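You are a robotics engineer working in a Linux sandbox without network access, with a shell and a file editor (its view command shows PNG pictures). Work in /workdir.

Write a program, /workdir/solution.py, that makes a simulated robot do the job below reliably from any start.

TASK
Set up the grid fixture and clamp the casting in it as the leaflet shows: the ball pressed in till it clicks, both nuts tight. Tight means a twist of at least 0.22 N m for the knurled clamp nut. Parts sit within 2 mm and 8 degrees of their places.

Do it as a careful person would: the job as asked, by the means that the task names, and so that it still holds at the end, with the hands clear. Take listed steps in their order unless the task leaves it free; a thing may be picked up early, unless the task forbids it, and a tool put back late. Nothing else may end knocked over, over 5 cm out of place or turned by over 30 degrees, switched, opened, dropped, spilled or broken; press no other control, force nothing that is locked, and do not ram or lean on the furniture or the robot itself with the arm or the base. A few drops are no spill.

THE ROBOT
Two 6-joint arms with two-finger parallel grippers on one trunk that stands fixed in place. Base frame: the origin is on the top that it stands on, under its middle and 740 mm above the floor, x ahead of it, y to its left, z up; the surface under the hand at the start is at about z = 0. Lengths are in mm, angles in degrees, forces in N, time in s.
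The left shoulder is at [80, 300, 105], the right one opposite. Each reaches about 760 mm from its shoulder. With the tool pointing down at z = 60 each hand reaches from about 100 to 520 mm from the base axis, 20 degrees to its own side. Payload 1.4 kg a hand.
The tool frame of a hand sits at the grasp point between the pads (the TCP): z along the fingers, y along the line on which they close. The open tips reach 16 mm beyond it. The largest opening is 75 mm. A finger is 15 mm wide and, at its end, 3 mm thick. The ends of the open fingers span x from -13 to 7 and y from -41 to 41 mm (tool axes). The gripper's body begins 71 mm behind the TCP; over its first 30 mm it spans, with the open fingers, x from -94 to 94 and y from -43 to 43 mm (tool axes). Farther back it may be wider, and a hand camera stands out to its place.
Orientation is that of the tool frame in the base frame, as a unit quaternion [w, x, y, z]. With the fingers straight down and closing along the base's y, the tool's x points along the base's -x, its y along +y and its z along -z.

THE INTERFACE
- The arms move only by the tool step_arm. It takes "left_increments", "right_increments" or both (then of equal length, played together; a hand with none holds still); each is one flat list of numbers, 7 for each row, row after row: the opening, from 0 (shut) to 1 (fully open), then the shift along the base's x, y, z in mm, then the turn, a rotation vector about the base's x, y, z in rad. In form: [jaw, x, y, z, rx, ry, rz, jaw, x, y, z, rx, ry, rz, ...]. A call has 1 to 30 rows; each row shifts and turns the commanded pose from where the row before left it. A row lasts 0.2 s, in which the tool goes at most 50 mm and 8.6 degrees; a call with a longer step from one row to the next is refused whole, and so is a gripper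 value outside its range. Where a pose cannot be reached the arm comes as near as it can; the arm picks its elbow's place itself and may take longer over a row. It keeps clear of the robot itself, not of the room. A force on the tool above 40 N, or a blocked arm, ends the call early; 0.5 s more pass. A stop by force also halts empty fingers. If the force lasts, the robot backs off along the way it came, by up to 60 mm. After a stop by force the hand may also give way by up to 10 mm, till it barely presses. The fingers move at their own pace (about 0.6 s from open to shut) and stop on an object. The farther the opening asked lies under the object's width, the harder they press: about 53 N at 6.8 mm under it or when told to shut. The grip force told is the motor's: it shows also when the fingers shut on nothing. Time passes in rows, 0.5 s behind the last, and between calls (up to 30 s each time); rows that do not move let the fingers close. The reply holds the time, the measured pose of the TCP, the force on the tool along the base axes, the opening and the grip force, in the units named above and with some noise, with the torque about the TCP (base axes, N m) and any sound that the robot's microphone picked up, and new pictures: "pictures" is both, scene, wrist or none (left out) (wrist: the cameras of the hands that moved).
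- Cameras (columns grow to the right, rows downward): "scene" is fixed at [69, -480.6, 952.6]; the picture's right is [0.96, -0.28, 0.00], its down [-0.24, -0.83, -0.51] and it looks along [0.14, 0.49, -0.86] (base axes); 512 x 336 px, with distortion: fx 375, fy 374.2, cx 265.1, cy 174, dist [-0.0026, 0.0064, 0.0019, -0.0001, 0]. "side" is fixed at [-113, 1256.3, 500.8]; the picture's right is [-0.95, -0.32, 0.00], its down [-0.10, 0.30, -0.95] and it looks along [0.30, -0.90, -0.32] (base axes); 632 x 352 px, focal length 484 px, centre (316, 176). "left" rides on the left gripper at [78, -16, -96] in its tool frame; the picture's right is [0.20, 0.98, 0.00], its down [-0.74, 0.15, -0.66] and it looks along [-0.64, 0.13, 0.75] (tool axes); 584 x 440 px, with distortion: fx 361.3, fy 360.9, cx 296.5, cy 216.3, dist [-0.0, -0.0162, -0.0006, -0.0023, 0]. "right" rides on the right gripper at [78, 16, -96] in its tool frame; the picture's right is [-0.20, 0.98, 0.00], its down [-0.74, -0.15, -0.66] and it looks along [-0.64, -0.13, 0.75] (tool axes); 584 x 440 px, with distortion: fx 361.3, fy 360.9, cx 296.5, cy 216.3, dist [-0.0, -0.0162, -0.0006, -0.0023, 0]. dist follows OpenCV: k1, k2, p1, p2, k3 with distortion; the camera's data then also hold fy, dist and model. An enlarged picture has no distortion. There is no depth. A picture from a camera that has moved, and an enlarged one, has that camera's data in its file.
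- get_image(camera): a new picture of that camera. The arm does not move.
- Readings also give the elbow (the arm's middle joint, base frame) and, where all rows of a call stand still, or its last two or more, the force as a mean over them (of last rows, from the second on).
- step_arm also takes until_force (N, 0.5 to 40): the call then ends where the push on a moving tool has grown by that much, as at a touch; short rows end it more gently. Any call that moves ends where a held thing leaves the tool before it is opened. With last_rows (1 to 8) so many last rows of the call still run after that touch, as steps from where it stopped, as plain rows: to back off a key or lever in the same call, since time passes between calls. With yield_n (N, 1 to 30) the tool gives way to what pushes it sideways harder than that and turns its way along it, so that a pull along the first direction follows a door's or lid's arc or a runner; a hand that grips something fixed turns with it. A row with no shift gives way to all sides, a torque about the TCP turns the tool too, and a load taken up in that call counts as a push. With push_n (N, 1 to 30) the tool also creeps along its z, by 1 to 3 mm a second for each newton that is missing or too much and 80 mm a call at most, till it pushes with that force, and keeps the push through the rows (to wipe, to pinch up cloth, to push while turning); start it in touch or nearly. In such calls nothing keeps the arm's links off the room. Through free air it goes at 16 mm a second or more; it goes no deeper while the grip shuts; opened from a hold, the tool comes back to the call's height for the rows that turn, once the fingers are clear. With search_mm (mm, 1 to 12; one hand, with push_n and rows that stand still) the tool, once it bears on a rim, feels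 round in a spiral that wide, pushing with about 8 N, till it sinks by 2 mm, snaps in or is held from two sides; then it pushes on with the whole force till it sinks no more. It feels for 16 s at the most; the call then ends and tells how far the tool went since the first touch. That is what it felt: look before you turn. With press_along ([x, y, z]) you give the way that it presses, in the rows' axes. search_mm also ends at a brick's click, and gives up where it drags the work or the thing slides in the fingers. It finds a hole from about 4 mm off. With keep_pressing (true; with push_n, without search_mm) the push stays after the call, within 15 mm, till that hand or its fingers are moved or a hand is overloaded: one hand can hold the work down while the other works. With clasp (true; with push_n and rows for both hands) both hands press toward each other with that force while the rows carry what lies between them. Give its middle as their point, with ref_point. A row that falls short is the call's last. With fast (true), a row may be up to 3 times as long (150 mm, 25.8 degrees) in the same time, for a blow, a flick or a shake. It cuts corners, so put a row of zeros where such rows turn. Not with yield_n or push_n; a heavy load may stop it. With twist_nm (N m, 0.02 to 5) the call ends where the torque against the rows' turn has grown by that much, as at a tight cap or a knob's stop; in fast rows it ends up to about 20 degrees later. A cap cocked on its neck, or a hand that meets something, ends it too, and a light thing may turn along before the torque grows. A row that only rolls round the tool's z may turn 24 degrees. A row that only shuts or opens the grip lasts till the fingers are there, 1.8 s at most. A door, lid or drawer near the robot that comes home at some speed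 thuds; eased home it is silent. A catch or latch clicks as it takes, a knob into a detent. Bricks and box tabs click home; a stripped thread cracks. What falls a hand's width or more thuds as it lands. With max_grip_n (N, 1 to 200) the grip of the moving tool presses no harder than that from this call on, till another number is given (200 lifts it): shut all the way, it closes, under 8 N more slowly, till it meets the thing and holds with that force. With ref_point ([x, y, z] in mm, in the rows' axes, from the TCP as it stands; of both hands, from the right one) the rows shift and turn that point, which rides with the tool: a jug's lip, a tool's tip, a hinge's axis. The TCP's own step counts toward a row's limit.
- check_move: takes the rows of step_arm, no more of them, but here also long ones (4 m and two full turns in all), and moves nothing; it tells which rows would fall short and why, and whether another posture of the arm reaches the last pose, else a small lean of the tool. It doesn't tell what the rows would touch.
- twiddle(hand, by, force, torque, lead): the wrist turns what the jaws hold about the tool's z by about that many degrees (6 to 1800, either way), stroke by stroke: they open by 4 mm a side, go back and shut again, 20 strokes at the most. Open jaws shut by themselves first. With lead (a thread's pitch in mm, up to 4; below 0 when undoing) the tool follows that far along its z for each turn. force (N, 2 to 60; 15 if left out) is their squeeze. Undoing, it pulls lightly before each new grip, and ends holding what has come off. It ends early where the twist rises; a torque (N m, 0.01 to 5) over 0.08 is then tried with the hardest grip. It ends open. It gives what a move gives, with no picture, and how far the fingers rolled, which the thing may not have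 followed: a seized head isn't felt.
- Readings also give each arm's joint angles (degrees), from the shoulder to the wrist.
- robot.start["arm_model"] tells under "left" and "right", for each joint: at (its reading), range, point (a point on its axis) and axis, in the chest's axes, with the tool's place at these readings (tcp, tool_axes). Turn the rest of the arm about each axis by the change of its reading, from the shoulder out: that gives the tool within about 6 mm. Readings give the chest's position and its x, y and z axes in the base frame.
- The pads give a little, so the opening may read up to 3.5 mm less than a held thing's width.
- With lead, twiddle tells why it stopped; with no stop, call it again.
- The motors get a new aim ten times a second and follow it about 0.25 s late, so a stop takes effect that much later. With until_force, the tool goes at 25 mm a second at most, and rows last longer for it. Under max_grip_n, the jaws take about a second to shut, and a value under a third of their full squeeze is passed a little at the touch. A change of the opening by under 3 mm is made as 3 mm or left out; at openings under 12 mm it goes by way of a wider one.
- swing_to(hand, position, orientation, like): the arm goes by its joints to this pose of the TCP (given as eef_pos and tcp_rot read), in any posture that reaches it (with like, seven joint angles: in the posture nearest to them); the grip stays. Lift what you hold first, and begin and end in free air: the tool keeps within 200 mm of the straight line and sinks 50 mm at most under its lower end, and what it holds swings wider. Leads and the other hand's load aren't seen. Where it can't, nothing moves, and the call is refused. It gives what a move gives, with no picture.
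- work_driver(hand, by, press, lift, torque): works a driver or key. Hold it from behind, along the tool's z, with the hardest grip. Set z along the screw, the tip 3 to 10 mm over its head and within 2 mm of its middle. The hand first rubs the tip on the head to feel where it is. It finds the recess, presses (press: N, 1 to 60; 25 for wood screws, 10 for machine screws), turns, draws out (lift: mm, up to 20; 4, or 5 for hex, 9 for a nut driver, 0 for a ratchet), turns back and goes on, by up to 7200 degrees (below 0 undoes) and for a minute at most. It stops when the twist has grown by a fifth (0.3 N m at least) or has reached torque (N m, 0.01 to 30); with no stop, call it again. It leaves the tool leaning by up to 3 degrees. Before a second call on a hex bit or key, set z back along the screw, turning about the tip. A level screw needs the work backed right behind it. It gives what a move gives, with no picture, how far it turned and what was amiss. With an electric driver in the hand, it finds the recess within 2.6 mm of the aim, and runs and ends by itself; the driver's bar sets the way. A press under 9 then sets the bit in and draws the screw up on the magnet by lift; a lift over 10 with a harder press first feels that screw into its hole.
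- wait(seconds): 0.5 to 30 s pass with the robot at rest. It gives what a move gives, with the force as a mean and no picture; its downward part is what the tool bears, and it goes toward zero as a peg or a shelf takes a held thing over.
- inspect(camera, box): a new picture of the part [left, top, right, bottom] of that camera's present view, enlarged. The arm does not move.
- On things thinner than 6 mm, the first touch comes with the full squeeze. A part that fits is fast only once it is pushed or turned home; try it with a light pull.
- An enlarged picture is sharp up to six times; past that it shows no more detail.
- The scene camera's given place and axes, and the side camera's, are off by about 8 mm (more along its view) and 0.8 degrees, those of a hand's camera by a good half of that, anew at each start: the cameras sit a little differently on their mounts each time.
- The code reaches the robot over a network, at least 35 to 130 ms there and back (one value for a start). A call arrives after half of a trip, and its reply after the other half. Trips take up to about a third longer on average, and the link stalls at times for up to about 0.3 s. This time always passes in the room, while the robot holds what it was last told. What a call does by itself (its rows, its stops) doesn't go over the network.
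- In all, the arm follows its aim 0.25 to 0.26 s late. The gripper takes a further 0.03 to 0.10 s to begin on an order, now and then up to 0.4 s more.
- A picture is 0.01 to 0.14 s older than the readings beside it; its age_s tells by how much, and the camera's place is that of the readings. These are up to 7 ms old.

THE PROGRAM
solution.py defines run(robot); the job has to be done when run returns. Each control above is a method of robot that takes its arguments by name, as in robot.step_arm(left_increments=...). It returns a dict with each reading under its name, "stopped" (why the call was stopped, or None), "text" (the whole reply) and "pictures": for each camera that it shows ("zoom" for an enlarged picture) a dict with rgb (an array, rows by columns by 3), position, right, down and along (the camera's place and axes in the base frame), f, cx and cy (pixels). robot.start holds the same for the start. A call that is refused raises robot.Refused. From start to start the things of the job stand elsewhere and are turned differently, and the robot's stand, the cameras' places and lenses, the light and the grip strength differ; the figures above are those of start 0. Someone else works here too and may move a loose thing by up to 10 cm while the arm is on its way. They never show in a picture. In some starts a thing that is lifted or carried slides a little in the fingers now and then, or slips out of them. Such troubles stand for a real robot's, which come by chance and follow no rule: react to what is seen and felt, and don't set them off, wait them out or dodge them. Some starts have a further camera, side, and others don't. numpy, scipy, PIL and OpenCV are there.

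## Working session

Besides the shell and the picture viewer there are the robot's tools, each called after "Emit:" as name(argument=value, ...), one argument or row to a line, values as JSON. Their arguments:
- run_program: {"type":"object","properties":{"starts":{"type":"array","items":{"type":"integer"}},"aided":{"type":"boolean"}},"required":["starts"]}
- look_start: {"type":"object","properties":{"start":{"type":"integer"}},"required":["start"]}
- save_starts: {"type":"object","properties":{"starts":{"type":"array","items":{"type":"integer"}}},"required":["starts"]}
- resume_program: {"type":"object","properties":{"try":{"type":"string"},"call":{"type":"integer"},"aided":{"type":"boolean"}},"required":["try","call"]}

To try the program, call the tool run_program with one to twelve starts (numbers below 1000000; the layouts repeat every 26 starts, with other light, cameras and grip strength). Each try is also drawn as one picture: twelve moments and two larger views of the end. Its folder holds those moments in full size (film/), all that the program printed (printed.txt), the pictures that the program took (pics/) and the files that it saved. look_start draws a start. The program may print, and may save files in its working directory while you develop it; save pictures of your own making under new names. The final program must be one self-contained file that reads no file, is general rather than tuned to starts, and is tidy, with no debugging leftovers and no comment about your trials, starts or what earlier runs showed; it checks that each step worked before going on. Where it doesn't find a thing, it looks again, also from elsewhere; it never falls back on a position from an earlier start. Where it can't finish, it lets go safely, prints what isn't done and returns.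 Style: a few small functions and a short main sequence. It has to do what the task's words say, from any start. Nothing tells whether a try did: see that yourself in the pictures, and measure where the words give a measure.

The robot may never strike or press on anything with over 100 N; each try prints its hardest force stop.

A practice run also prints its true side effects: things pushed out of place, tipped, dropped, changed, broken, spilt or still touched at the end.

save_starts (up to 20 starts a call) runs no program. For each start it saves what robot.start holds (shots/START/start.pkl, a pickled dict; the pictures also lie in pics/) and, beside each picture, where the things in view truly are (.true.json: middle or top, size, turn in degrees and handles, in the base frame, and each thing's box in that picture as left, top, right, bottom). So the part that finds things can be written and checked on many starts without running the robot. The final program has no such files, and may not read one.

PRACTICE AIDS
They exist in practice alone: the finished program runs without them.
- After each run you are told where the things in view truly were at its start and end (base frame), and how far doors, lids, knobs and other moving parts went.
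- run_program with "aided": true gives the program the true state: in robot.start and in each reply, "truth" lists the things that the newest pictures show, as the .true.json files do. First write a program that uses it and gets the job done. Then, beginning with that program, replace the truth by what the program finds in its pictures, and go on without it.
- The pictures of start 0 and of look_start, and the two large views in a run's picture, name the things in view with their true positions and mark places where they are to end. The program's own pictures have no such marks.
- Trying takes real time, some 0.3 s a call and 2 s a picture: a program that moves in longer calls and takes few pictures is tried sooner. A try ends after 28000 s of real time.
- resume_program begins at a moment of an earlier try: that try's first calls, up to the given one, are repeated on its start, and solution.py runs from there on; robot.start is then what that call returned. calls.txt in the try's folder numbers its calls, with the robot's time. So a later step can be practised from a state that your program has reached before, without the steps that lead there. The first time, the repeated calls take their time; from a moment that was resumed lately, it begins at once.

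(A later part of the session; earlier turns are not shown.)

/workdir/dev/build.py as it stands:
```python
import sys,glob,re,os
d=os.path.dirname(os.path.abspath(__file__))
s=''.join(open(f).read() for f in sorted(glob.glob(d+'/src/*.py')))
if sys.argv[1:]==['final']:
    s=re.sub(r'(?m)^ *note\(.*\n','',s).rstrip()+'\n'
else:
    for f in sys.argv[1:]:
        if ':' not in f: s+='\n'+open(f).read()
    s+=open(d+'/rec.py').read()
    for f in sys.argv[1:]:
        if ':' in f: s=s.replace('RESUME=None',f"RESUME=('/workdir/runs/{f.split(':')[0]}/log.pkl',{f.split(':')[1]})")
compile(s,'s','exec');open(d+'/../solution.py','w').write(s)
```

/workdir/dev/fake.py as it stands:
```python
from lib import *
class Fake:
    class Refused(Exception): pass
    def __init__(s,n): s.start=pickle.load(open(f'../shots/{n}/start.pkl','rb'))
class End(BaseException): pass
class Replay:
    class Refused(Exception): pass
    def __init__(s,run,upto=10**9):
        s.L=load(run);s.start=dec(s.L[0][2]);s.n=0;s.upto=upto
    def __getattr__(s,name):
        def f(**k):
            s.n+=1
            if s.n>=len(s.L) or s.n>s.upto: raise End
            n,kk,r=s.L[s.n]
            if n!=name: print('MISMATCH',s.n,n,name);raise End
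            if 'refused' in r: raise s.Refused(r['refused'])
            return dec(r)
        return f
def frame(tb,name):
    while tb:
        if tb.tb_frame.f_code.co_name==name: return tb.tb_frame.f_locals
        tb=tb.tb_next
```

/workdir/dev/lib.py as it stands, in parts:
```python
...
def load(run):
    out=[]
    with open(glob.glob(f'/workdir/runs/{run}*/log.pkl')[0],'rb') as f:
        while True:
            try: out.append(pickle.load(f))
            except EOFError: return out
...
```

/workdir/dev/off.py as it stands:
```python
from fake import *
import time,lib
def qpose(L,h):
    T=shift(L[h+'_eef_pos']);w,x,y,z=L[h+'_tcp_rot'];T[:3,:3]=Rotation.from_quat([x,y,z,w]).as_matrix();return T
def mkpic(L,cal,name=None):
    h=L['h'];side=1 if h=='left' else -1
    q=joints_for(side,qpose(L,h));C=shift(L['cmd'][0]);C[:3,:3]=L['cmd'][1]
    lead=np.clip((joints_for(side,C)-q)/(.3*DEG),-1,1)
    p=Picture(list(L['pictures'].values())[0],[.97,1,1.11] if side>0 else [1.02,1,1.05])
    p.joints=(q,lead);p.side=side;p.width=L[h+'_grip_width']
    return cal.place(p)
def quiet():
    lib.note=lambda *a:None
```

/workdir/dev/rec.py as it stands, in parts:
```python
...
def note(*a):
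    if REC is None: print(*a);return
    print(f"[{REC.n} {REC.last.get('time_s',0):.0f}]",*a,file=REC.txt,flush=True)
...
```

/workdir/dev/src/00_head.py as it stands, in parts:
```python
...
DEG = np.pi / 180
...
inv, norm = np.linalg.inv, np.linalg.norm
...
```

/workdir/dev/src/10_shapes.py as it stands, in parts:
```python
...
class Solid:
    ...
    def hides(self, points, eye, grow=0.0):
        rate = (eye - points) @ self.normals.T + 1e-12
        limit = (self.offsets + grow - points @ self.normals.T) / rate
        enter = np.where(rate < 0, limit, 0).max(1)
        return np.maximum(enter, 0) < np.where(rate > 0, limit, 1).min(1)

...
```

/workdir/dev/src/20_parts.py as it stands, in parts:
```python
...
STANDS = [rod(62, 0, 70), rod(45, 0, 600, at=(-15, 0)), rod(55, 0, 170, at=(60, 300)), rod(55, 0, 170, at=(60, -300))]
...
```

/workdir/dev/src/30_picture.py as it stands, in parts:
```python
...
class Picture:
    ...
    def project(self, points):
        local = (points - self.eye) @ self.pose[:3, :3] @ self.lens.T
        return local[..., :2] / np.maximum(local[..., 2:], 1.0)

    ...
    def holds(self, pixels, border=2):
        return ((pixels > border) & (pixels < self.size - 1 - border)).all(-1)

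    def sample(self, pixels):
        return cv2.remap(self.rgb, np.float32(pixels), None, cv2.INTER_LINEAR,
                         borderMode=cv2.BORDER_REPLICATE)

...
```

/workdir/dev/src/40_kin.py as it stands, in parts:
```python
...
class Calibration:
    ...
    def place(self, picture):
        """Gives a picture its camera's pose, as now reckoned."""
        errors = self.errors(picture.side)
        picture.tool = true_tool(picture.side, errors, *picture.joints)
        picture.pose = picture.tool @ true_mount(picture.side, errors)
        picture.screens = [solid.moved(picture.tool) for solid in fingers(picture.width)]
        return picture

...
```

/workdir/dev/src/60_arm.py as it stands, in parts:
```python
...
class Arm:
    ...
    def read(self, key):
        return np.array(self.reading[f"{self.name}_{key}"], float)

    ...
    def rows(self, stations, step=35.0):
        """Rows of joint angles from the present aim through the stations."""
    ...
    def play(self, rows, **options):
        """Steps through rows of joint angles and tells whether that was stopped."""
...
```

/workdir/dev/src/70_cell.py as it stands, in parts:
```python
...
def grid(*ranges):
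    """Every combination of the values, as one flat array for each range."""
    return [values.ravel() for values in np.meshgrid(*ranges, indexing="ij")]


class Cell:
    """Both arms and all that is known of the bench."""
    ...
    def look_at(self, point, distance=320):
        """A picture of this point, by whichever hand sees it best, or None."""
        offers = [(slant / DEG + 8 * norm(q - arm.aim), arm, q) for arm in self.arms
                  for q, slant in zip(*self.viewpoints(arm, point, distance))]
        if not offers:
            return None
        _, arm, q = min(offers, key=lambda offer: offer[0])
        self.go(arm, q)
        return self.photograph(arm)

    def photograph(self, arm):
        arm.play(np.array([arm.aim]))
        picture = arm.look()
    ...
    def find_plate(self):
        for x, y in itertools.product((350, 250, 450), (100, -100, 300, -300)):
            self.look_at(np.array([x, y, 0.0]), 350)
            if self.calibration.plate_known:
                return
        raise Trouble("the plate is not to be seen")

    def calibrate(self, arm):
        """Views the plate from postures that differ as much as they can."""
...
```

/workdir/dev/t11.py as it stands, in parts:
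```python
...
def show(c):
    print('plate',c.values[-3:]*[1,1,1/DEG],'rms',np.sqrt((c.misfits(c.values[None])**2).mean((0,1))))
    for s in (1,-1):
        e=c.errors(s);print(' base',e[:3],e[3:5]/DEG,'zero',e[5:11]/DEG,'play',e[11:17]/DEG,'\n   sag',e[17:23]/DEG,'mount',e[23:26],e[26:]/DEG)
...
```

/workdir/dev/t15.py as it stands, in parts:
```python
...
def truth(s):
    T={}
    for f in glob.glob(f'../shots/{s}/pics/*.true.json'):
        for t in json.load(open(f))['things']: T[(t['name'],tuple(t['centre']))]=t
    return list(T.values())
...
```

```bash
cd /workdir/dev; cat > t17.py <<'EOF'
from t15 import *
for s in range(20):
    T=truth(s)
    print(s,len(T),'|',' '.join(f"{t['name'].split()[-1][:3]}({t['centre'][0]:.0f},{t['centre'][1]:.0f}"+(f",z{t['centre'][2]:.0f}" if t.get('tilt') else '')+(f",a{t['yaw']:.0f}" if t['name'].split()[-1][:3] in('blo','lea') else '')+(f",T{t['tilt']:.0f}" if t.get('tilt') else '')+')' for t in sorted(T,key=lambda t:t['name'].split()[-1])))
print(sorted({(t['name'],t['centre'][2],t.get('tilt')) for s in range(20) for t in truth(s)}))
EOF
python3 t17.py; cat exp/survey.py
```

```text
0 15 | bal(514,18,z9,T90) blo(330,360,a-90) cas(490,-173) cla(194,-298) cla(189,-10) lea(662,151,a-89) nut(359,-123) nut(482,-339) pad(415,449) pad(190,254) pad(154,162) pin(473,181) pin(255,358) pos(428,298) pos(166,434)
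1 15 | bal(331,143,z9,T90) blo(330,260,a-90) cas(419,-295) cla(146,-206) cla(184,53) lea(604,80,a-91) nut(162,-281) nut(336,-461) pad(471,132) pad(447,271,z11,T90) pad(232,205) pin(328,427) pin(215,325) pos(236,137) pos(422,225)
2 15 | bal(519,-25,z9,T90) blo(330,160,a-90) cas(153,-198) cla(145,-421) cla(497,-252) lea(663,-63,a-91) nut(527,-470) nut(277,-368) pad(447,238) pad(221,-8) pad(464,90) pin(509,-129) pin(354,326) pos(466,3) pos(173,236)
3 15 | bal(428,137,z9,T90) blo(330,260,a-90) cas(339,-402) cla(302,-245) cla(119,-116) lea(669,-50,a-86) nut(517,-98) nut(230,-369) pad(472,233) pad(185,307) pad(485,170) pin(377,-221) pin(161,109) pos(116,-28) pos(234,-12)
4 15 | bal(226,-361,z9,T90) blo(330,60,a-90) cas(397,-483) cla(156,-417) cla(187,-607) lea(676,-228,a-90) nut(256,-486) nut(365,-693) pad(240,-219) pad(509,-11) pad(503,-191) pin(118,-120) pin(460,5) pos(211,32) pos(226,-57)
5 15 | bal(507,26,z9,T90) blo(349,284,a-95) cas(453,-356) cla(244,-339) cla(136,-33) lea(656,-37,a-93) nut(99,-129) nut(179,-421) pad(463,328) pad(260,368,z14,T180) pad(231,169) pin(290,153) pin(209,86) pos(441,182) pos(298,423)
6 15 | bal(330,48,z9,T90) blo(330,160,a-90) cas(197,-370) cla(106,-495) cla(209,-203) lea(622,-118,a-85) nut(404,-348) nut(387,-565) pad(115,25) pad(210,81) pad(205,-70) pin(146,80) pin(426,121) pos(462,-11) pos(221,238)
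7 15 | bal(173,71,z9,T90) blo(330,260,a-90) cas(413,-330) cla(427,-213) cla(277,-392) lea(626,-63,a-88) nut(158,-285) nut(206,-130) pad(469,143) pad(409,134) pad(319,118) pin(495,-87) pin(141,263) pos(300,469) pos(236,208)
8 15 | bal(520,-37,z9,T90) blo(191,64,a-45) cas(509,-496) cla(602,-342) cla(398,-346) lea(694,-7,a-49) nut(300,-285) nut(568,-112) pad(398,94) pad(264,100) pad(248,-133) pin(41,-98) pin(383,177) pos(227,250) pos(302,123)
9 15 | bal(456,49,z9,T90) blo(330,360,a-90) cas(388,-197) cla(434,-333) cla(173,51) lea(669,-2,a-93) nut(125,-65) nut(519,-176) pad(150,188) pad(247,261) pad(534,288) pin(93,138) pin(411,252) pos(523,138) pos(232,-30)
10 15 | bal(189,-97,z9,T90) blo(330,260,a-90) cas(455,-269) cla(304,-400) cla(499,36) lea(667,-62,a-92) nut(240,-236) nut(350,-248) pad(444,167) pad(244,369) pad(250,178) pin(203,-14) pin(332,412) pos(191,281) pos(144,249)
11 15 | bal(134,14,z9,T90) blo(330,210,a-90) cas(415,-347) cla(294,-361) cla(251,-474) lea(656,-40,a-82) nut(341,-500) nut(503,-469) pad(493,54,z14,T180) pad(244,76) pad(216,-123) pin(426,231) pin(191,37) pos(116,147) pos(457,123)
12 15 | bal(330,30,z9,T90) blo(330,160,a-90) cas(420,-398) cla(257,-445) cla(381,-574) lea(636,-79,a-102) nut(112,-492) nut(278,-339) pad(428,147) pad(177,-89) pad(209,49) pin(211,-188) pin(468,18) pos(204,-147) pos(437,247)
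13 14 | bal(467,386,z9,T90) blo(330,460,a-90) cas(152,101) cla(497,151) cla(178,-48) nut(290,-185) nut(430,-115) pad(212,583) pad(169,219) pad(479,468) pin(567,512) pin(236,411) pos(501,268) pos(441,225)
14 15 | bal(477,-21,z9,T90) blo(191,64,a-45) cas(330,-314) cla(450,-411) cla(379,-522) lea(604,74,a-48) nut(629,-523) nut(575,-391) pad(114,178) pad(228,164) pad(296,-190) pin(105,-58) pin(116,-9) pos(293,95) pos(236,-188)
15 15 | bal(225,62,z9,T90) blo(330,310,a-90) cas(508,-298) cla(203,-108) cla(515,74) lea(674,16,a-88) nut(281,-227) nut(267,-291) pad(464,449) pad(65,95) pad(346,193) pin(148,159) pin(188,153) pos(527,162) pos(487,210)
16 15 | bal(545,-60,z9,T90) blo(191,64,a-45) cas(608,-284) cla(397,-432) cla(640,-480) lea(675,17,a-47) nut(481,-319) nut(531,-448) pad(246,-192) pad(399,40) pad(398,-314) pin(331,89) pin(71,-84) pos(418,86) pos(262,168)
17 15 | bal(479,35,z9,T90) blo(330,60,a-90) cas(442,-525) cla(153,-596) cla(431,-665) lea(671,-348,a-91) nut(341,-457) nut(497,-251) pad(405,152) pad(157,-174) pad(429,-38) pin(213,-132) pin(543,15) pos(504,-31) pos(138,-33)
18 15 | bal(140,-110,z9,T90) blo(330,160,a-90) cas(462,-375) cla(252,-498) cla(510,-247) lea(670,-126,a-87) nut(161,-481) nut(186,-177) pad(136,22) pad(221,26) pad(530,-28) pin(437,229) pin(203,360) pos(494,236) pos(526,147)
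19 15 | bal(153,-227,z9,T90) blo(330,60,a-90) cas(455,-422) cla(186,-341) cla(427,-554) lea(672,-199,a-87) nut(238,-620) nut(269,-680) pad(473,-81) pad(186,-162) pad(236,-19) pin(141,-147) pin(96,82) pos(279,-84) pos(427,66)
[('bearing cover casting', 13.0, 0), ('black strap clamp', 6.0, 0), ('blue locating pin', 21.0, 0), ('fixture leaflet', 133.0, 0), ('green tooling ball', 9.0, 90), ('knurled clamp nut', 10.0, 0), ('locator block', 9.0, 0), ('red heel post', 22.0, 0), ('yellow rest pad', 11.0, 90), ('yellow rest pad', 14.0, 0), ('yellow rest pad', 14.0, 180)]
def truths(r,T):
    for t in r.get('truth') or []: T[(t['name'],tuple(np.round(np.array(t['centre'])/25)))]=t
def run(robot):
    cell=Cell(robot);T={};truths(robot.start,T)
    for arm in cell.arms:
        arm.play(arm.rows([np.r_[arm.aim[0],arm.rest[1:]],arm.rest]))
    cell.find_plate()
    for arm in cell.arms: truths(arm.reading,T)
    lf=[t for t in T.values() if 'leaflet' in t['name']]
    if lf:
        cell.furniture[1]=LEAFLET.moved(shift(*lf[0]['centre'][:2],0)@turn(2,(lf[0]['yaw']+90)*DEG)@shift(-105,0,0))
    else: note('no leaflet')
    for arm in cell.arms: cell.calibrate(arm)
    for x,y in [(380,-150),(380,110),(190,110),(190,-150),(0,-170),(0,130),(-190,110),(-190,-150),(-380,-150),(-380,110)]:
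        p=cell.look_at(apply(cell.plate,[x,y,-TOP]))
        if p is None: note('no view',x,y)
    note(cell.calibration.values[-3:],(cell.calibration.values/cell.calibration.sizes)[:-3].reshape(2,-1))
```

```bash
cd /workdir/dev; cat mont.py; cat > t18.py <<'EOF'
from off import *
ims=[]
for s in (1,4,8,12,13,14,17,19,5):
    st=pickle.load(open(f'../shots/{s}/start.pkl','rb'))
    ims.append(gam(st['pictures']['scene']['rgb']))
cv2.imwrite('v.png',np.vstack([np.hstack(ims[i:i+3]) for i in (0,3,6)])[...,::-1])
EOF
python3 t18.py
```

```text
import sys
from PIL import Image
def mont(files,cols,out='/workdir/pics/m.png',scale=1):
    ims=[Image.open(f).convert('RGB') if isinstance(f,str) else Image.fromarray(f) for f in files]
    if scale!=1: ims=[m.resize((int(m.width*scale),int(m.height*scale)),Image.LANCZOS) for m in ims]
    w=max(m.width for m in ims);h=max(m.height for m in ims)
    W=Image.new('RGB',(w*cols,h*((len(ims)+cols-1)//cols)))
    for i,m in enumerate(ims): W.paste(m,(i%cols*w,i//cols*h))
    W.save(out)
if __name__=='__main__':
    mont(sys.argv[3:],int(sys.argv[1]),scale=float(sys.argv[2]))
```

View /workdir/dev/v.png

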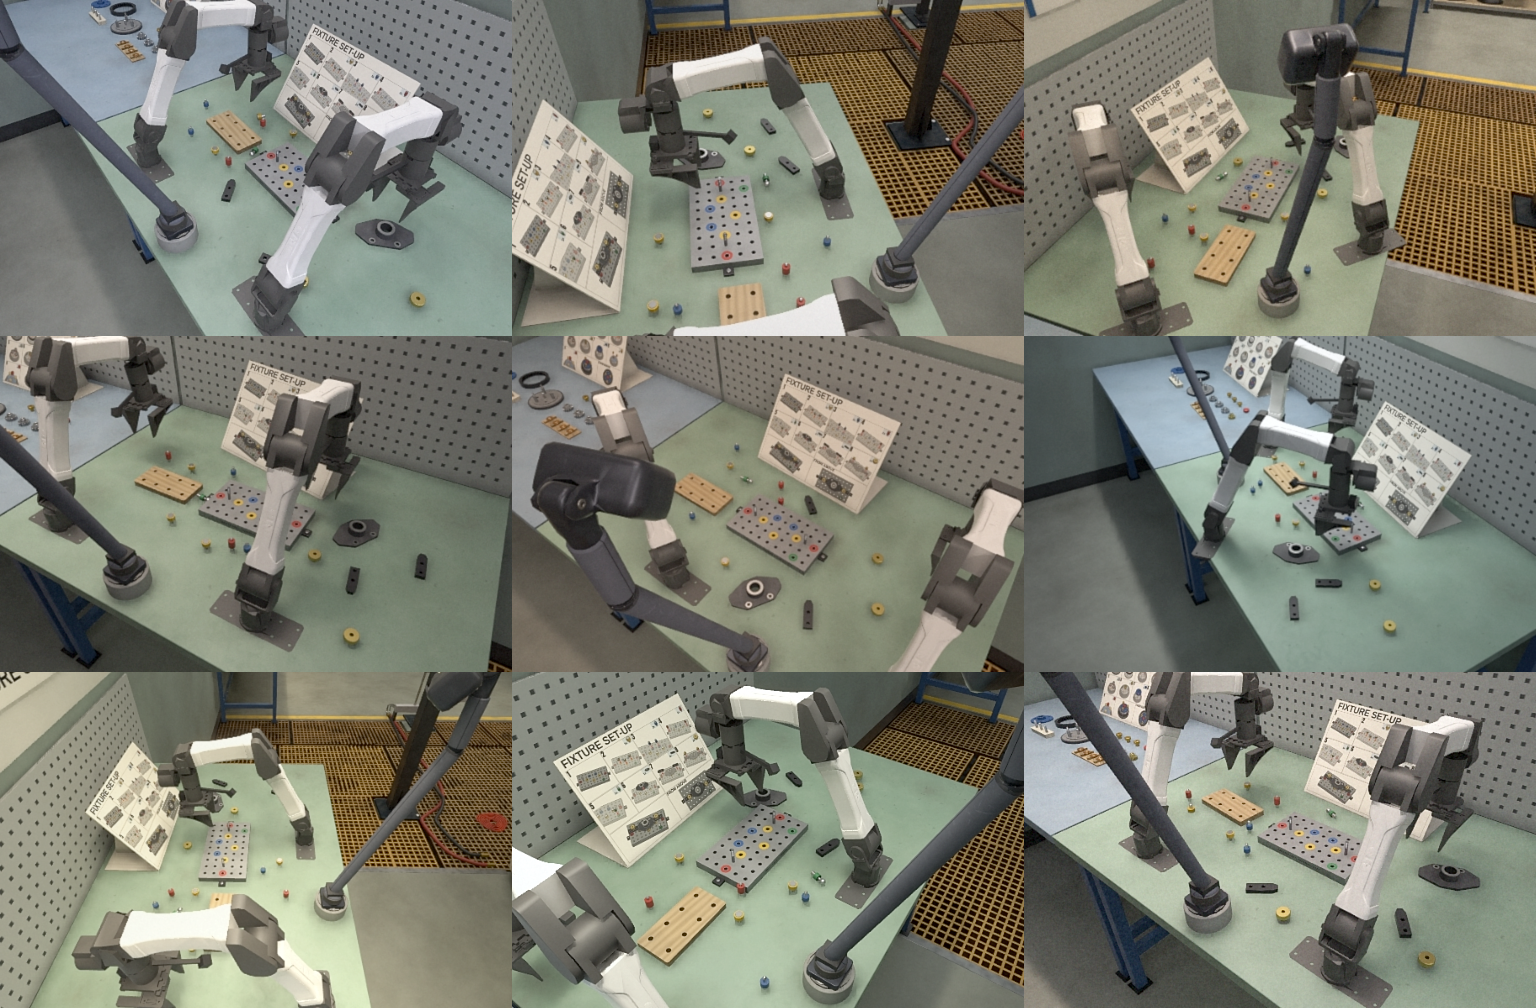

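```bash
cd /workdir/dev; cp -r src src_v1; python3 - <<'EOF'
import re
s=open('src/30_picture.py').read()
s=s.replace('''    def sample(self, pixels):''','''    def shows(self, points, border=30):
        """Whether these points are in plain view, near enough and not seen too flatly."""
        rays = self.eye - points
        seen = self.holds(self.project(points), border) & (norm(rays, axis=1) < np.minimum(540, 1.8 * rays[:, 2]))
        for solid in self.screens + STANDS:
            seen[seen] = ~solid.hides(points[seen], self.eye, 5)
        return seen

    def sample(self, pixels):''')
open('src/30_picture.py','w').write(s)
s=open('src/70_cell.py').read()
s=s.replace('''offers = [(slant / DEG + 8''','''offers = [(abs(slant / DEG - 22) + 8''')
s+='''    def survey(self, pictures):
        """Looks at every reachable stretch of the bench that these pictures don't show."""
        x, y = grid(np.arange(0, 700, 30.0), np.arange(750, -751, -30.0))
        spots = np.c_[x, y, 0 * x]
        reach = np.hypot(x - 60, np.abs(y) - 300)
        spots = spots[(reach > 110) & (reach < 640) & (np.hypot(x, y) > 90)]
        for picture in pictures:
            spots = spots[~picture.shows(spots)]
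        while len(spots):
            gaps = norm(spots - spots[spots[:, 1].argmax()], axis=1)
            picture = self.look_at(spots[gaps < 270].mean(0), 340)
            note("survey", len(spots), spots[gaps < 270].mean(0), picture and picture.side)
            spots = spots[(gaps > 70) & ~(picture.shows(spots) if picture else gaps < 150)]

'''
s=s.replace('''            self.photograph(arm)


    def survey''','''            self.photograph(arm)

    def survey''')
open('src/70_cell.py','w').write(s+'\n')
EOF
cat > exp/s2.py <<'EOF'
def run(robot):
    cell=Cell(robot)
    for arm in cell.arms:
        arm.play(arm.rows([np.r_[arm.aim[0],arm.rest[1:]],arm.rest]))
    cell.find_plate()
    for arm in cell.arms[::-1]: cell.calibrate(arm)
    cell.survey([cell.calibration.place(p) for p in cell.pictures])
    note(cell.calibration.values[-3:],len(cell.pictures))
    return cell
EOF
python3 build.py exp/s2.py
```

```text
(no output)
```

Emit:
run_program(
  starts=[1,4,5,7,8,11,12,13,14,16,17,19],
)

```text
start 1: the program ran to its end; ended at 196 s after 92 calls; force stops 0; side effects: none; picture: runs/016_start1/film.png
truly, at the start (base frame, mm): yellow rest pad middle [471.0, 132.0, 14.0], turned -147.0 degrees; yellow rest pad middle [447.0, 271.0, 11.0], turned -112.0 degrees; yellow rest pad middle [232.0, 205.0, 14.0], turned 47.0 degrees; blue locating pin middle [328.0, 427.0, 21.0], turned -89.0 degrees; blue locating pin middle [215.0, 325.0, 21.0], turned 108.0 degrees; red heel post middle [236.0, 137.0, 22.0], turned -90.0 degrees; red heel post middle [422.0, 225.0, 22.0], turned 171.0 degrees; bearing cover casting middle [419.0, -295.0, 13.0], turned 133.0 degrees; black strap clamp middle [146.0, -206.0, 6.0], turned -61.0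 degrees; black strap clamp middle [184.0, 53.0, 6.0], turned 42.0 degrees; green tooling ball middle [331.0, 143.0, 9.0], turned -156.0 degrees; knurled clamp nut middle [162.0, -281.0, 10.0], turned -103.0 degrees; knurled clamp nut middle [336.0, -461.0, 10.0], turned -135.0 degrees; locator block middle [330.0, 260.0, 9.0], turned -90.0 degrees; fixture leaflet middle [604.0, 80.0, 133.0], turned -91.0 degrees
truly, at the end (base frame, mm): yellow rest pad middle [471.0, 132.0, 14.0], turned -147.0 degrees; yellow rest pad middle [447.0, 271.0, 11.0], turned -112.0 degrees; yellow rest pad middle [232.0, 205.0, 14.0], turned 47.0 degrees; blue locating pin middle [328.0, 427.0, 21.0], turned -89.0 degrees; blue locating pin middle [215.0, 325.0, 21.0], turned 108.0 degrees; red heel post middle [236.0, 137.0, 22.0], turned -90.0 degrees; red heel post middle [422.0, 225.0, 22.0], turned 171.0 degrees; bearing cover casting middle [419.0, -295.0, 13.0], turned 133.0 degrees; black strap clamp middle [146.0, -206.0, 6.0], turned -61.0 degrees; black strap clamp middle [184.0, 53.0, 6.0], turned 42.0 degrees; green tooling ball middle [331.0, 143.0, 9.0], turned -156.0 degrees; knurled clamp nut middle [162.0, -281.0, 10.0], turned -103.0 degrees; knurled clamp nut middle [336.0, -461.0, 10.0], turned -135.0 degrees; locator block middle [330.0, 260.0, 9.0], turned -90.0 degrees
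calls 92 real 203 cpu 35

start 4: the program ran to its end; ended at 199 s after 130 calls; force stops 0; side effects: none; picture: runs/016_start4/film.png
truly, at the start (base frame, mm): yellow rest pad middle [240.0, -219.0, 14.0], turned 71.0 degrees; yellow rest pad middle [509.0, -11.0, 14.0], turned 167.0 degrees; yellow rest pad middle [503.0, -191.0, 14.0], turned 158.0 degrees; blue locating pin middle [118.0, -120.0, 21.0], turned -120.0 degrees; blue locating pin middle [460.0, 5.0, 21.0], turned 173.0 degrees; red heel post middle [211.0, 32.0, 22.0], turned -167.0 degrees; red heel post middle [226.0, -57.0, 22.0], turned 9.0 degrees; bearing cover casting middle [397.0, -483.0, 13.0], turned 154.0 degrees; black strap clamp middle [156.0, -417.0, 6.0], turned -61.0 degrees; black strap clamp middle [187.0, -607.0, 6.0], turned -73.0 degrees; green tooling ball middle [226.0, -361.0, 9.0], turned 91.0 degrees; knurled clamp nut middle [256.0, -486.0, 10.0], turned -108.0 degrees; knurled clamp nut middle [365.0, -693.0, 10.0], turned 144.0 degrees; locator block middle [330.0, 60.0, 9.0], turned -90.0 degrees; fixture leaflet middle [676.0, -228.0, 133.0], turned -90.0 degrees
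truly, at the end (base frame, mm): yellow rest pad middle [240.0, -219.0, 14.0], turned 71.0 degrees; yellow rest pad middle [509.0, -11.0, 14.0], turned 167.0 degrees; yellow rest pad middle [503.0, -191.0, 14.0], turned 158.0 degrees; blue locating pin middle [118.0, -120.0, 21.0], turned -120.0 degrees; blue locating pin middle [460.0, 5.0, 21.0], turned 173.0 degrees; red heel post middle [211.0, 32.0, 22.0], turned -167.0 degrees; red heel post middle [226.0, -57.0, 22.0], turned 9.0 degrees; bearing cover casting middle [397.0, -483.0, 13.0], turned 154.0 degrees; black strap clamp middle [156.0, -417.0, 6.0], turned -61.0 degrees; black strap clamp middle [187.0, -607.0, 6.0], turned -73.0 degrees; green tooling ball middle [226.0, -361.0, 9.0], turned 91.0 degrees; knurled clamp nut middle [256.0, -486.0, 10.0], turned -108.0 degrees; knurled clamp nut middle [365.0, -693.0, 10.0], turned 144.0 degrees
calls 130 real 198 cpu 7

start 5: the program ran to its end; ended at 188 s after 94 calls; force stops 0; side effects: none; picture: runs/016_start5/film.png
truly, at the start (base frame, mm): yellow rest pad middle [463.0, 328.0, 14.0], turned -111.0 degrees; yellow rest pad middle [260.0, 368.0, 14.0], turned -136.0 degrees; yellow rest pad middle [231.0, 169.0, 14.0], turned -97.0 degrees; blue locating pin middle [290.0, 153.0, 21.0], turned 146.0 degrees; blue locating pin middle [209.0, 86.0, 21.0], turned -6.0 degrees; red heel post middle [441.0, 182.0, 22.0], turned -159.0 degrees; red heel post middle [298.0, 423.0, 22.0], turned 173.0 degrees; bearing cover casting middle [453.0, -356.0, 13.0], turned -67.0 degrees; black strap clamp middle [244.0, -339.0, 6.0], turned 38.0 degrees; black strap clamp middle [136.0, -33.0, 6.0], turned -51.0 degrees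; green tooling ball middle [507.0, 26.0, 9.0], turned 65.0 degrees; knurled clamp nut middle [99.0, -129.0, 10.0], turned 128.0 degrees; knurled clamp nut middle [179.0, -421.0, 10.0], turned 36.0 degrees; locator block middle [349.0, 284.0, 9.0], turned -95.0 degrees; fixture leaflet middle [656.0, -37.0, 133.0], turned -93.0 degrees
truly, at the end (base frame, mm): yellow rest pad middle [463.0, 328.0, 14.0], turned -111.0 degrees; yellow rest pad middle [260.0, 368.0, 14.0], turned -136.0 degrees; yellow rest pad middle [231.0, 169.0, 14.0], turned -97.0 degrees; blue locating pin middle [290.0, 153.0, 21.0], turned 146.0 degrees; blue locating pin middle [209.0, 86.0, 21.0], turned -6.0 degrees; red heel post middle [441.0, 182.0, 22.0], turned -159.0 degrees; red heel post middle [298.0, 423.0, 22.0], turned 173.0 degrees; bearing cover casting middle [453.0, -356.0, 13.0], turned -67.0 degrees; black strap clamp middle [244.0, -339.0, 6.0], turned 38.0 degrees; black strap clamp middle [136.0, -33.0, 6.0], turned -51.0 degrees; green tooling ball middle [507.0, 26.0, 9.0], turned 65.0 degrees; knurled clamp nut middle [99.0, -129.0, 10.0], turned 128.0 degrees; knurled clamp nut middle [179.0, -421.0, 10.0], turned 36.0 degrees
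calls 94 real 192 cpu 14

start 7: the program ran to its end; ended at 224 s after 101 calls; force stops 0; side effects: none; picture: runs/016_start7/film.png
truly, at the start (base frame, mm): yellow rest pad middle [469.0, 143.0, 14.0], turned 71.0 degrees; yellow rest pad middle [409.0, 134.0, 14.0], turned 24.0 degrees; yellow rest pad middle [319.0, 118.0, 14.0], turned -35.0 degrees; blue locating pin middle [495.0, -87.0, 21.0], turned 31.0 degrees; blue locating pin middle [141.0, 263.0, 21.0], turned 179.0 degrees; red heel post middle [300.0, 469.0, 22.0], turned -80.0 degrees; red heel post middle [236.0, 208.0, 22.0], turned 109.0 degrees; bearing cover casting middle [413.0, -330.0, 13.0], turned -46.0 degrees; black strap clamp middle [427.0, -213.0, 6.0], turned -164.0 degrees; black strap clamp middle [277.0, -392.0, 6.0], turned 148.0 degrees; green tooling ball middle [173.0, 71.0, 9.0], turned 159.0 degrees; knurled clamp nut middle [158.0, -285.0, 10.0], turned -110.0 degrees; knurled clamp nut middle [206.0, -130.0, 10.0], turned -50.0 degrees; locator block middle [330.0, 260.0, 9.0], turned -90.0 degrees; fixture leaflet middle [626.0, -63.0, 133.0], turned -88.0 degrees
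truly, at the end (base frame, mm): yellow rest pad middle [469.0, 143.0, 14.0], turned 71.0 degrees; yellow rest pad middle [409.0, 134.0, 14.0], turned 24.0 degrees; yellow rest pad middle [319.0, 118.0, 14.0], turned -35.0 degrees; blue locating pin middle [495.0, -87.0, 21.0], turned 31.0 degrees; blue locating pin middle [141.0, 263.0, 21.0], turned 179.0 degrees; red heel post middle [300.0, 469.0, 22.0], turned -80.0 degrees; red heel post middle [236.0, 208.0, 22.0], turned 109.0 degrees; bearing cover casting middle [413.0, -330.0, 13.0], turned -46.0 degrees; black strap clamp middle [427.0, -213.0, 6.0], turned -164.0 degrees; black strap clamp middle [277.0, -392.0, 6.0], turned 148.0 degrees; green tooling ball middle [173.0, 71.0, 9.0], turned 159.0 degrees; knurled clamp nut middle [158.0, -285.0, 10.0], turned -110.0 degrees; knurled clamp nut middle [206.0, -130.0, 10.0], turned -50.0 degrees
calls 101 real 239 cpu 41

start 8: the program ran to its end; ended at 297 s after 262 calls; force stops 0; side effects: none; picture: runs/016_start8/film.png
truly, at the start (base frame, mm): yellow rest pad middle [398.0, 94.0, 14.0], turned -166.0 degrees; yellow rest pad middle [264.0, 100.0, 14.0], turned 110.0 degrees; yellow rest pad middle [248.0, -133.0, 14.0], turned 88.0 degrees; blue locating pin middle [41.0, -98.0, 21.0], turned -10.0 degrees; blue locating pin middle [383.0, 177.0, 21.0], turned 78.0 degrees; red heel post middle [227.0, 250.0, 22.0], turned -120.0 degrees; red heel post middle [302.0, 123.0, 22.0], turned -133.0 degrees; bearing cover casting middle [509.0, -496.0, 13.0], turned 164.0 degrees; black strap clamp middle [602.0, -342.0, 6.0], turned 87.0 degrees; black strap clamp middle [398.0, -346.0, 6.0], turned -1.0 degrees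; green tooling ball middle [520.0, -37.0, 9.0], turned -68.0 degrees; knurled clamp nut middle [300.0, -285.0, 10.0], turned 61.0 degrees; knurled clamp nut middle [568.0, -112.0, 10.0], turned -40.0 degrees; locator block middle [191.0, 64.0, 9.0], turned -45.0 degrees; fixture leaflet middle [694.0, -7.0, 133.0], turned -49.0 degrees
truly, at the end (base frame, mm): yellow rest pad middle [398.0, 94.0, 14.0], turned -166.0 degrees; yellow rest pad middle [264.0, 100.0, 14.0], turned 110.0 degrees; yellow rest pad middle [248.0, -133.0, 14.0], turned 88.0 degrees; blue locating pin middle [41.0, -98.0, 21.0], turned -10.0 degrees; blue locating pin middle [383.0, 177.0, 21.0], turned 78.0 degrees; red heel post middle [227.0, 250.0, 22.0], turned -120.0 degrees; red heel post middle [302.0, 123.0, 22.0], turned -133.0 degrees; bearing cover casting middle [509.0, -496.0, 13.0], turned 164.0 degrees; black strap clamp middle [602.0, -342.0, 6.0], turned 87.0 degrees; black strap clamp middle [398.0, -346.0, 6.0], turned -1.0 degrees; green tooling ball middle [520.0, -37.0, 9.0], turned -68.0 degrees; knurled clamp nut middle [300.0, -285.0, 10.0], turned 61.0 degrees; knurled clamp nut middle [568.0, -112.0, 10.0], turned -40.0 degrees
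calls 262 real 299 cpu 10

start 11: the program ran to its end; ended at 180 s after 95 calls; force stops 0; side effects: none; picture: runs/016_start11/film.png
truly, at the start (base frame, mm): yellow rest pad middle [493.0, 54.0, 14.0], turned -49.0 degrees; yellow rest pad middle [244.0, 76.0, 14.0], turned 173.0 degrees; yellow rest pad middle [216.0, -123.0, 14.0], turned 137.0 degrees; blue locating pin middle [426.0, 231.0, 21.0], turned -156.0 degrees; blue locating pin middle [191.0, 37.0, 21.0], turned -135.0 degrees; red heel post middle [116.0, 147.0, 22.0], turned 31.0 degrees; red heel post middle [457.0, 123.0, 22.0], turned 140.0 degrees; bearing cover casting middle [415.0, -347.0, 13.0], turned 71.0 degrees; black strap clamp middle [294.0, -361.0, 6.0], turned -67.0 degrees; black strap clamp middle [251.0, -474.0, 6.0], turned 125.0 degrees; green tooling ball middle [134.0, 14.0, 9.0], turned 66.0 degrees; knurled clamp nut middle [341.0, -500.0, 10.0], turned 70.0 degrees; knurled clamp nut middle [503.0, -469.0, 10.0], turned 117.0 degrees; locator block middle [330.0, 210.0, 9.0], turned -90.0 degrees; fixture leaflet middle [656.0, -40.0, 133.0], turned -82.0 degrees
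truly, at the end (base frame, mm): yellow rest pad middle [493.0, 54.0, 14.0], turned -49.0 degrees; yellow rest pad middle [244.0, 76.0, 14.0], turned 173.0 degrees; yellow rest pad middle [216.0, -123.0, 14.0], turned 137.0 degrees; blue locating pin middle [426.0, 231.0, 21.0], turned -156.0 degrees; blue locating pin middle [191.0, 37.0, 21.0], turned -135.0 degrees; red heel post middle [116.0, 147.0, 22.0], turned 31.0 degrees; red heel post middle [457.0, 123.0, 22.0], turned 140.0 degrees; bearing cover casting middle [415.0, -347.0, 13.0], turned 71.0 degrees; black strap clamp middle [294.0, -361.0, 6.0], turned -67.0 degrees; black strap clamp middle [251.0, -474.0, 6.0], turned 125.0 degrees; green tooling ball middle [134.0, 14.0, 9.0], turned 66.0 degrees; knurled clamp nut middle [341.0, -500.0, 10.0], turned 70.0 degrees; knurled clamp nut middle [503.0, -469.0, 10.0], turned 117.0 degrees
calls 95 real 171 cpu 7

start 12: the program ran to its end; ended at 219 s after 150 calls; force stops 0; side effects: none; picture: runs/016_start12/film.png
truly, at the start (base frame, mm): yellow rest pad middle [428.0, 147.0, 14.0], turned 31.0 degrees; yellow rest pad middle [177.0, -89.0, 14.0], turned 174.0 degrees; yellow rest pad middle [209.0, 49.0, 14.0], turned 28.0 degrees; blue locating pin middle [211.0, -188.0, 21.0], turned -17.0 degrees; blue locating pin middle [468.0, 18.0, 21.0], turned -49.0 degrees; red heel post middle [204.0, -147.0, 22.0], turned 52.0 degrees; red heel post middle [437.0, 247.0, 22.0], turned 9.0 degrees; bearing cover casting middle [420.0, -398.0, 13.0], turned 150.0 degrees; black strap clamp middle [257.0, -445.0, 6.0], turned -169.0 degrees; black strap clamp middle [381.0, -574.0, 6.0], turned 8.0 degrees; green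 tooling ball middle [330.0, 30.0, 9.0], turned 175.0 degrees; knurled clamp nut middle [112.0, -492.0, 10.0], turned 115.0 degrees; knurled clamp nut middle [278.0, -339.0, 10.0], turned 108.0 degrees; locator block middle [330.0, 160.0, 9.0], turned -90.0 degrees; fixture leaflet middle [636.0, -79.0, 133.0], turned -102.0 degrees
truly, at the end (base frame, mm): yellow rest pad middle [428.0, 147.0, 14.0], turned 31.0 degrees; yellow rest pad middle [177.0, -89.0, 14.0], turned 174.0 degrees; yellow rest pad middle [209.0, 49.0, 14.0], turned 28.0 degrees; blue locating pin middle [211.0, -188.0, 21.0], turned -17.0 degrees; red heel post middle [204.0, -147.0, 22.0], turned 52.0 degrees; red heel post middle [437.0, 247.0, 22.0], turned 9.0 degrees; bearing cover casting middle [420.0, -398.0, 13.0], turned 150.0 degrees; black strap clamp middle [257.0, -445.0, 6.0], turned -169.0 degrees; black strap clamp middle [381.0, -574.0, 6.0], turned 8.0 degrees; knurled clamp nut middle [112.0, -492.0, 10.0], turned 115.0 degrees; knurled clamp nut middle [278.0, -339.0, 10.0], turned 108.0 degrees; fixture leaflet middle [636.0, -79.0, 133.0], turned -102.0 degrees
calls 150 real 207 cpu 7

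start 13: the program ran to its end; ended at 218 s after 152 calls; force stops 0; side effects: none; picture: runs/016_start13/film.png
truly, at the start (base frame, mm): yellow rest pad middle [212.0, 583.0, 14.0], turned 131.0 degrees; yellow rest pad middle [169.0, 219.0, 14.0], turned -115.0 degrees; yellow rest pad middle [479.0, 468.0, 14.0], turned 125.0 degrees; blue locating pin middle [567.0, 512.0, 21.0], turned 6.0 degrees; blue locating pin middle [236.0, 411.0, 21.0], turned 99.0 degrees; red heel post middle [501.0, 268.0, 22.0], turned 54.0 degrees; red heel post middle [441.0, 225.0, 22.0], turned 70.0 degrees; bearing cover casting middle [152.0, 101.0, 13.0], turned 150.0 degrees; black strap clamp middle [497.0, 151.0, 6.0], turned 49.0 degrees; black strap clamp middle [178.0, -48.0, 6.0], turned 31.0 degrees; green tooling ball middle [467.0, 386.0, 9.0], turned -83.0 degrees; knurled clamp nut middle [290.0, -185.0, 10.0], turned -63.0 degrees; knurled clamp nut middle [430.0, -115.0, 10.0], turned 136.0 degrees; locator block middle [330.0, 460.0, 9.0], turned -90.0 degrees
truly, at the end (base frame, mm): yellow rest pad middle [212.0, 583.0, 14.0], turned 131.0 degrees; yellow rest pad middle [169.0, 219.0, 14.0], turned -115.0 degrees; yellow rest pad middle [479.0, 468.0, 14.0], turned 125.0 degrees; blue locating pin middle [567.0, 512.0, 21.0], turned 6.0 degrees; blue locating pin middle [236.0, 411.0, 21.0], turned 99.0 degrees; red heel post middle [501.0, 268.0, 22.0], turned 54.0 degrees; red heel post middle [441.0, 225.0, 22.0], turned 70.0 degrees; bearing cover casting middle [152.0, 101.0, 13.0], turned 150.0 degrees; black strap clamp middle [497.0, 151.0, 6.0], turned 49.0 degrees; black strap clamp middle [178.0, -48.0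, 6.0], turned 31.0 degrees; green tooling ball middle [467.0, 386.0, 9.0], turned -83.0 degrees; knurled clamp nut middle [290.0, -185.0, 10.0], turned -63.0 degrees; knurled clamp nut middle [430.0, -115.0, 10.0], turned 136.0 degrees; locator block middle [330.0, 460.0, 9.0], turned -90.0 degrees
calls 152 real 211 cpu 8

start 14: the program ran to its end; ended at 113 s after 62 calls; force stops 0; side effects: none; picture: runs/016_start14/film.png
truly, at the start (base frame, mm): yellow rest pad middle [114.0, 178.0, 14.0], turned -3.0 degrees; yellow rest pad middle [228.0, 164.0, 14.0], turned -126.0 degrees; yellow rest pad middle [296.0, -190.0, 14.0], turned 13.0 degrees; blue locating pin middle [105.0, -58.0, 21.0], turned -29.0 degrees; blue locating pin middle [116.0, -9.0, 21.0], turned -77.0 degrees; red heel post middle [293.0, 95.0, 22.0], turned -179.0 degrees; red heel post middle [236.0, -188.0, 22.0], turned -96.0 degrees; bearing cover casting middle [330.0, -314.0, 13.0], turned 0.0 degrees; black strap clamp middle [450.0, -411.0, 6.0], turned 14.0 degrees; black strap clamp middle [379.0, -522.0, 6.0], turned 108.0 degrees; green tooling ball middle [477.0, -21.0, 9.0], turned -46.0 degrees; knurled clamp nut middle [629.0, -523.0, 10.0], turned 131.0 degrees; knurled clamp nut middle [575.0, -391.0, 10.0], turned 105.0 degrees; locator block middle [191.0, 64.0, 9.0], turned -45.0 degrees; fixture leaflet middle [604.0, 74.0, 133.0], turned -48.0 degrees
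truly, at the end (base frame, mm): yellow rest pad middle [114.0, 178.0, 14.0], turned -3.0 degrees; yellow rest pad middle [228.0, 164.0, 14.0], turned -126.0 degrees; yellow rest pad middle [296.0, -190.0, 14.0], turned 13.0 degrees; blue locating pin middle [105.0, -58.0, 21.0], turned -29.0 degrees; blue locating pin middle [116.0, -9.0, 21.0], turned -77.0 degrees; red heel post middle [293.0, 95.0, 22.0], turned -179.0 degrees; red heel post middle [236.0, -188.0, 22.0], turned -96.0 degrees; bearing cover casting middle [330.0, -314.0, 13.0], turned 0.0 degrees; black strap clamp middle [450.0, -411.0, 6.0], turned 14.0 degrees; black strap clamp middle [379.0, -522.0, 6.0], turned 108.0 degrees; green tooling ball middle [477.0, -21.0, 9.0], turned -46.0 degrees; knurled clamp nut middle [629.0, -523.0, 10.0], turned 131.0 degrees; knurled clamp nut middle [575.0, -391.0, 10.0], turned 105.0 degrees; fixture leaflet middle [604.0, 74.0, 133.0], turned -48.0 degrees
in run
    cell.survey([cell.calibration.place(p) for p in cell.pictures])
    ~~~~~~~~~~~^^^^^^^^^^^^^^^^^^^^^^^^^^^^^^^^^^^^^^^^^^^^^^^^^^^^
  File "solution.py", line 869, in survey
    picture = self.look_at(spots[gaps < 270].mean(0), 340)
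  File "solution.py", line 824, in look_at
    self.go(arm, q)
    ~~~~~~~^^^^^^^^
  File "solution.py", line 803, in go
    arm.travel(q, self.obstacles())
    ~~~~~~~~~~^^^^^^^^^^^^^^^^^^^^^
  File "solution.py", line 736, in travel
    raise Trouble(f"the {self.name} arm was stopped on its way")
<run_path>.Trouble: the left arm was stopped on its way

calls 62 real 110 cpu 4

start 16: the program ran to its end; ended at 113 s after 53 calls; force stops 0; side effects: none; picture: runs/016_start16/film.png
truly, at the start (base frame, mm): yellow rest pad middle [246.0, -192.0, 14.0], turned -107.0 degrees; yellow rest pad middle [399.0, 40.0, 14.0], turned -18.0 degrees; yellow rest pad middle [398.0, -314.0, 14.0], turned -118.0 degrees; blue locating pin middle [331.0, 89.0, 21.0], turned -88.0 degrees; blue locating pin middle [71.0, -84.0, 21.0], turned 74.0 degrees; red heel post middle [418.0, 86.0, 22.0], turned -118.0 degrees; red heel post middle [262.0, 168.0, 22.0], turned -133.0 degrees; bearing cover casting middle [608.0, -284.0, 13.0], turned -53.0 degrees; black strap clamp middle [397.0, -432.0, 6.0], turned -136.0 degrees; black strap clamp middle [640.0, -480.0, 6.0], turned -57.0 degrees; green tooling ball middle [545.0, -60.0, 9.0], turned 156.0 degrees; knurled clamp nut middle [481.0, -319.0, 10.0], turned -44.0 degrees; knurled clamp nut middle [531.0, -448.0, 10.0], turned -152.0 degrees; locator block middle [191.0, 64.0, 9.0], turned -45.0 degrees; fixture leaflet middle [675.0, 17.0, 133.0], turned -47.0 degrees
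truly, at the end (base frame, mm): yellow rest pad middle [246.0, -192.0, 14.0], turned -107.0 degrees; yellow rest pad middle [399.0, 40.0, 14.0], turned -18.0 degrees; yellow rest pad middle [398.0, -314.0, 14.0], turned -118.0 degrees; blue locating pin middle [331.0, 89.0, 21.0], turned -88.0 degrees; blue locating pin middle [71.0, -84.0, 21.0], turned 74.0 degrees; red heel post middle [418.0, 86.0, 22.0], turned -118.0 degrees; red heel post middle [262.0, 168.0, 22.0], turned -133.0 degrees; bearing cover casting middle [608.0, -284.0, 13.0], turned -53.0 degrees; black strap clamp middle [397.0, -432.0, 6.0], turned -136.0 degrees; black strap clamp middle [640.0, -480.0, 6.0], turned -57.0 degrees; green tooling ball middle [545.0, -60.0, 9.0], turned 156.0 degrees; knurled clamp nut middle [481.0, -319.0, 10.0], turned -44.0 degrees; knurled clamp nut middle [531.0, -448.0, 10.0], turned -152.0 degrees
in run
    cell.survey([cell.calibration.place(p) for p in cell.pictures])
    ~~~~~~~~~~~^^^^^^^^^^^^^^^^^^^^^^^^^^^^^^^^^^^^^^^^^^^^^^^^^^^^
  File "solution.py", line 869, in survey
    picture = self.look_at(spots[gaps < 270].mean(0), 340)
  File "solution.py", line 824, in look_at
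    self.go(arm, q)
    ~~~~~~~^^^^^^^^
  File "solution.py", line 803, in go
    arm.travel(q, self.obstacles())
    ~~~~~~~~~~^^^^^^^^^^^^^^^^^^^^^
  File "solution.py", line 736, in travel
    raise Trouble(f"the {self.name} arm was stopped on its way")
<run_path>.Trouble: the left arm was stopped on its way

calls 53 real 106 cpu 3

start 17: the program ran to its end; ended at 217 s after 116 calls; force stops 0; side effects: none; picture: runs/016_start17/film.png
truly, at the start (base frame, mm): yellow rest pad middle [405.0, 152.0, 14.0], turned -11.0 degrees; yellow rest pad middle [157.0, -174.0, 14.0], turned -119.0 degrees; yellow rest pad middle [429.0, -38.0, 14.0], turned -80.0 degrees; blue locating pin middle [213.0, -132.0, 21.0], turned 180.0 degrees; blue locating pin middle [543.0, 15.0, 21.0], turned 9.0 degrees; red heel post middle [504.0, -31.0, 22.0], turned 1.0 degrees; red heel post middle [138.0, -33.0, 22.0], turned 17.0 degrees; bearing cover casting middle [442.0, -525.0, 13.0], turned 106.0 degrees; black strap clamp middle [153.0, -596.0, 6.0], turned -9.0 degrees; black strap clamp middle [431.0, -665.0, 6.0], turned -28.0 degrees; green tooling ball middle [479.0, 35.0, 9.0], turned -131.0 degrees; knurled clamp nut middle [341.0, -457.0, 10.0], turned 99.0 degrees; knurled clamp nut middle [497.0, -251.0, 10.0], turned 168.0 degrees; locator block middle [330.0, 60.0, 9.0], turned -90.0 degrees; fixture leaflet middle [671.0, -348.0, 133.0], turned -91.0 degrees
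truly, at the end (base frame, mm): yellow rest pad middle [405.0, 152.0, 14.0], turned -11.0 degrees; yellow rest pad middle [157.0, -174.0, 14.0], turned -119.0 degrees; yellow rest pad middle [429.0, -38.0, 14.0], turned -80.0 degrees; blue locating pin middle [213.0, -132.0, 21.0], turned 180.0 degrees; blue locating pin middle [543.0, 15.0, 21.0], turned 9.0 degrees; red heel post middle [504.0, -31.0, 22.0], turned 1.0 degrees; red heel post middle [138.0, -33.0, 22.0], turned 17.0 degrees; bearing cover casting middle [442.0, -525.0, 13.0], turned 106.0 degrees; black strap clamp middle [153.0, -596.0, 6.0], turned -9.0 degrees; black strap clamp middle [431.0, -665.0, 6.0], turned -28.0 degrees; green tooling ball middle [479.0, 35.0, 9.0], turned -131.0 degrees; knurled clamp nut middle [341.0, -457.0, 10.0], turned 99.0 degrees; knurled clamp nut middle [497.0, -251.0, 10.0], turned 168.0 degrees; washer board middle [275.0, 767.0, 8.0], turned -90.0 degrees
calls 116 real 201 cpu 8

start 19: the program ran to its end; ended at 205 s after 112 calls; force stops 0; side effects: none; picture: runs/016_start19/film.png
truly, at the start (base frame, mm): yellow rest pad middle [473.0, -81.0, 14.0], turned 44.0 degrees; yellow rest pad middle [186.0, -162.0, 14.0], turned 48.0 degrees; yellow rest pad middle [236.0, -19.0, 14.0], turned -150.0 degrees; blue locating pin middle [141.0, -147.0, 21.0], turned -19.0 degrees; blue locating pin middle [96.0, 82.0, 21.0], turned -96.0 degrees; red heel post middle [279.0, -84.0, 22.0], turned -95.0 degrees; red heel post middle [427.0, 66.0, 22.0], turned 32.0 degrees; bearing cover casting middle [455.0, -422.0, 13.0], turned 41.0 degrees; black strap clamp middle [186.0, -341.0, 6.0], turned -104.0 degrees; black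 strap clamp middle [427.0, -554.0, 6.0], turned 152.0 degrees; green tooling ball middle [153.0, -227.0, 9.0], turned 161.0 degrees; knurled clamp nut middle [238.0, -620.0, 10.0], turned 95.0 degrees; knurled clamp nut middle [269.0, -680.0, 10.0], turned -20.0 degrees; locator block middle [330.0, 60.0, 9.0], turned -90.0 degrees; fixture leaflet middle [672.0, -199.0, 133.0], turned -87.0 degrees
truly, at the end (base frame, mm): yellow rest pad middle [473.0, -81.0, 14.0], turned 44.0 degrees; yellow rest pad middle [186.0, -162.0, 14.0], turned 48.0 degrees; yellow rest pad middle [236.0, -19.0, 14.0], turned -150.0 degrees; blue locating pin middle [141.0, -147.0, 21.0], turned -19.0 degrees; blue locating pin middle [96.0, 82.0, 21.0], turned -96.0 degrees; red heel post middle [279.0, -84.0, 22.0], turned -95.0 degrees; red heel post middle [427.0, 66.0, 22.0], turned 32.0 degrees; bearing cover casting middle [455.0, -422.0, 13.0], turned 41.0 degrees; black strap clamp middle [186.0, -341.0, 6.0], turned -104.0 degrees; black strap clamp middle [427.0, -554.0, 6.0], turned 152.0 degrees; green tooling ball middle [153.0, -227.0, 9.0], turned 161.0 degrees; knurled clamp nut middle [238.0, -620.0, 10.0], turned 95.0 degrees; knurled clamp nut middle [269.0, -680.0, 10.0], turned -20.0 degrees
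calls 112 real 200 cpu 6
```

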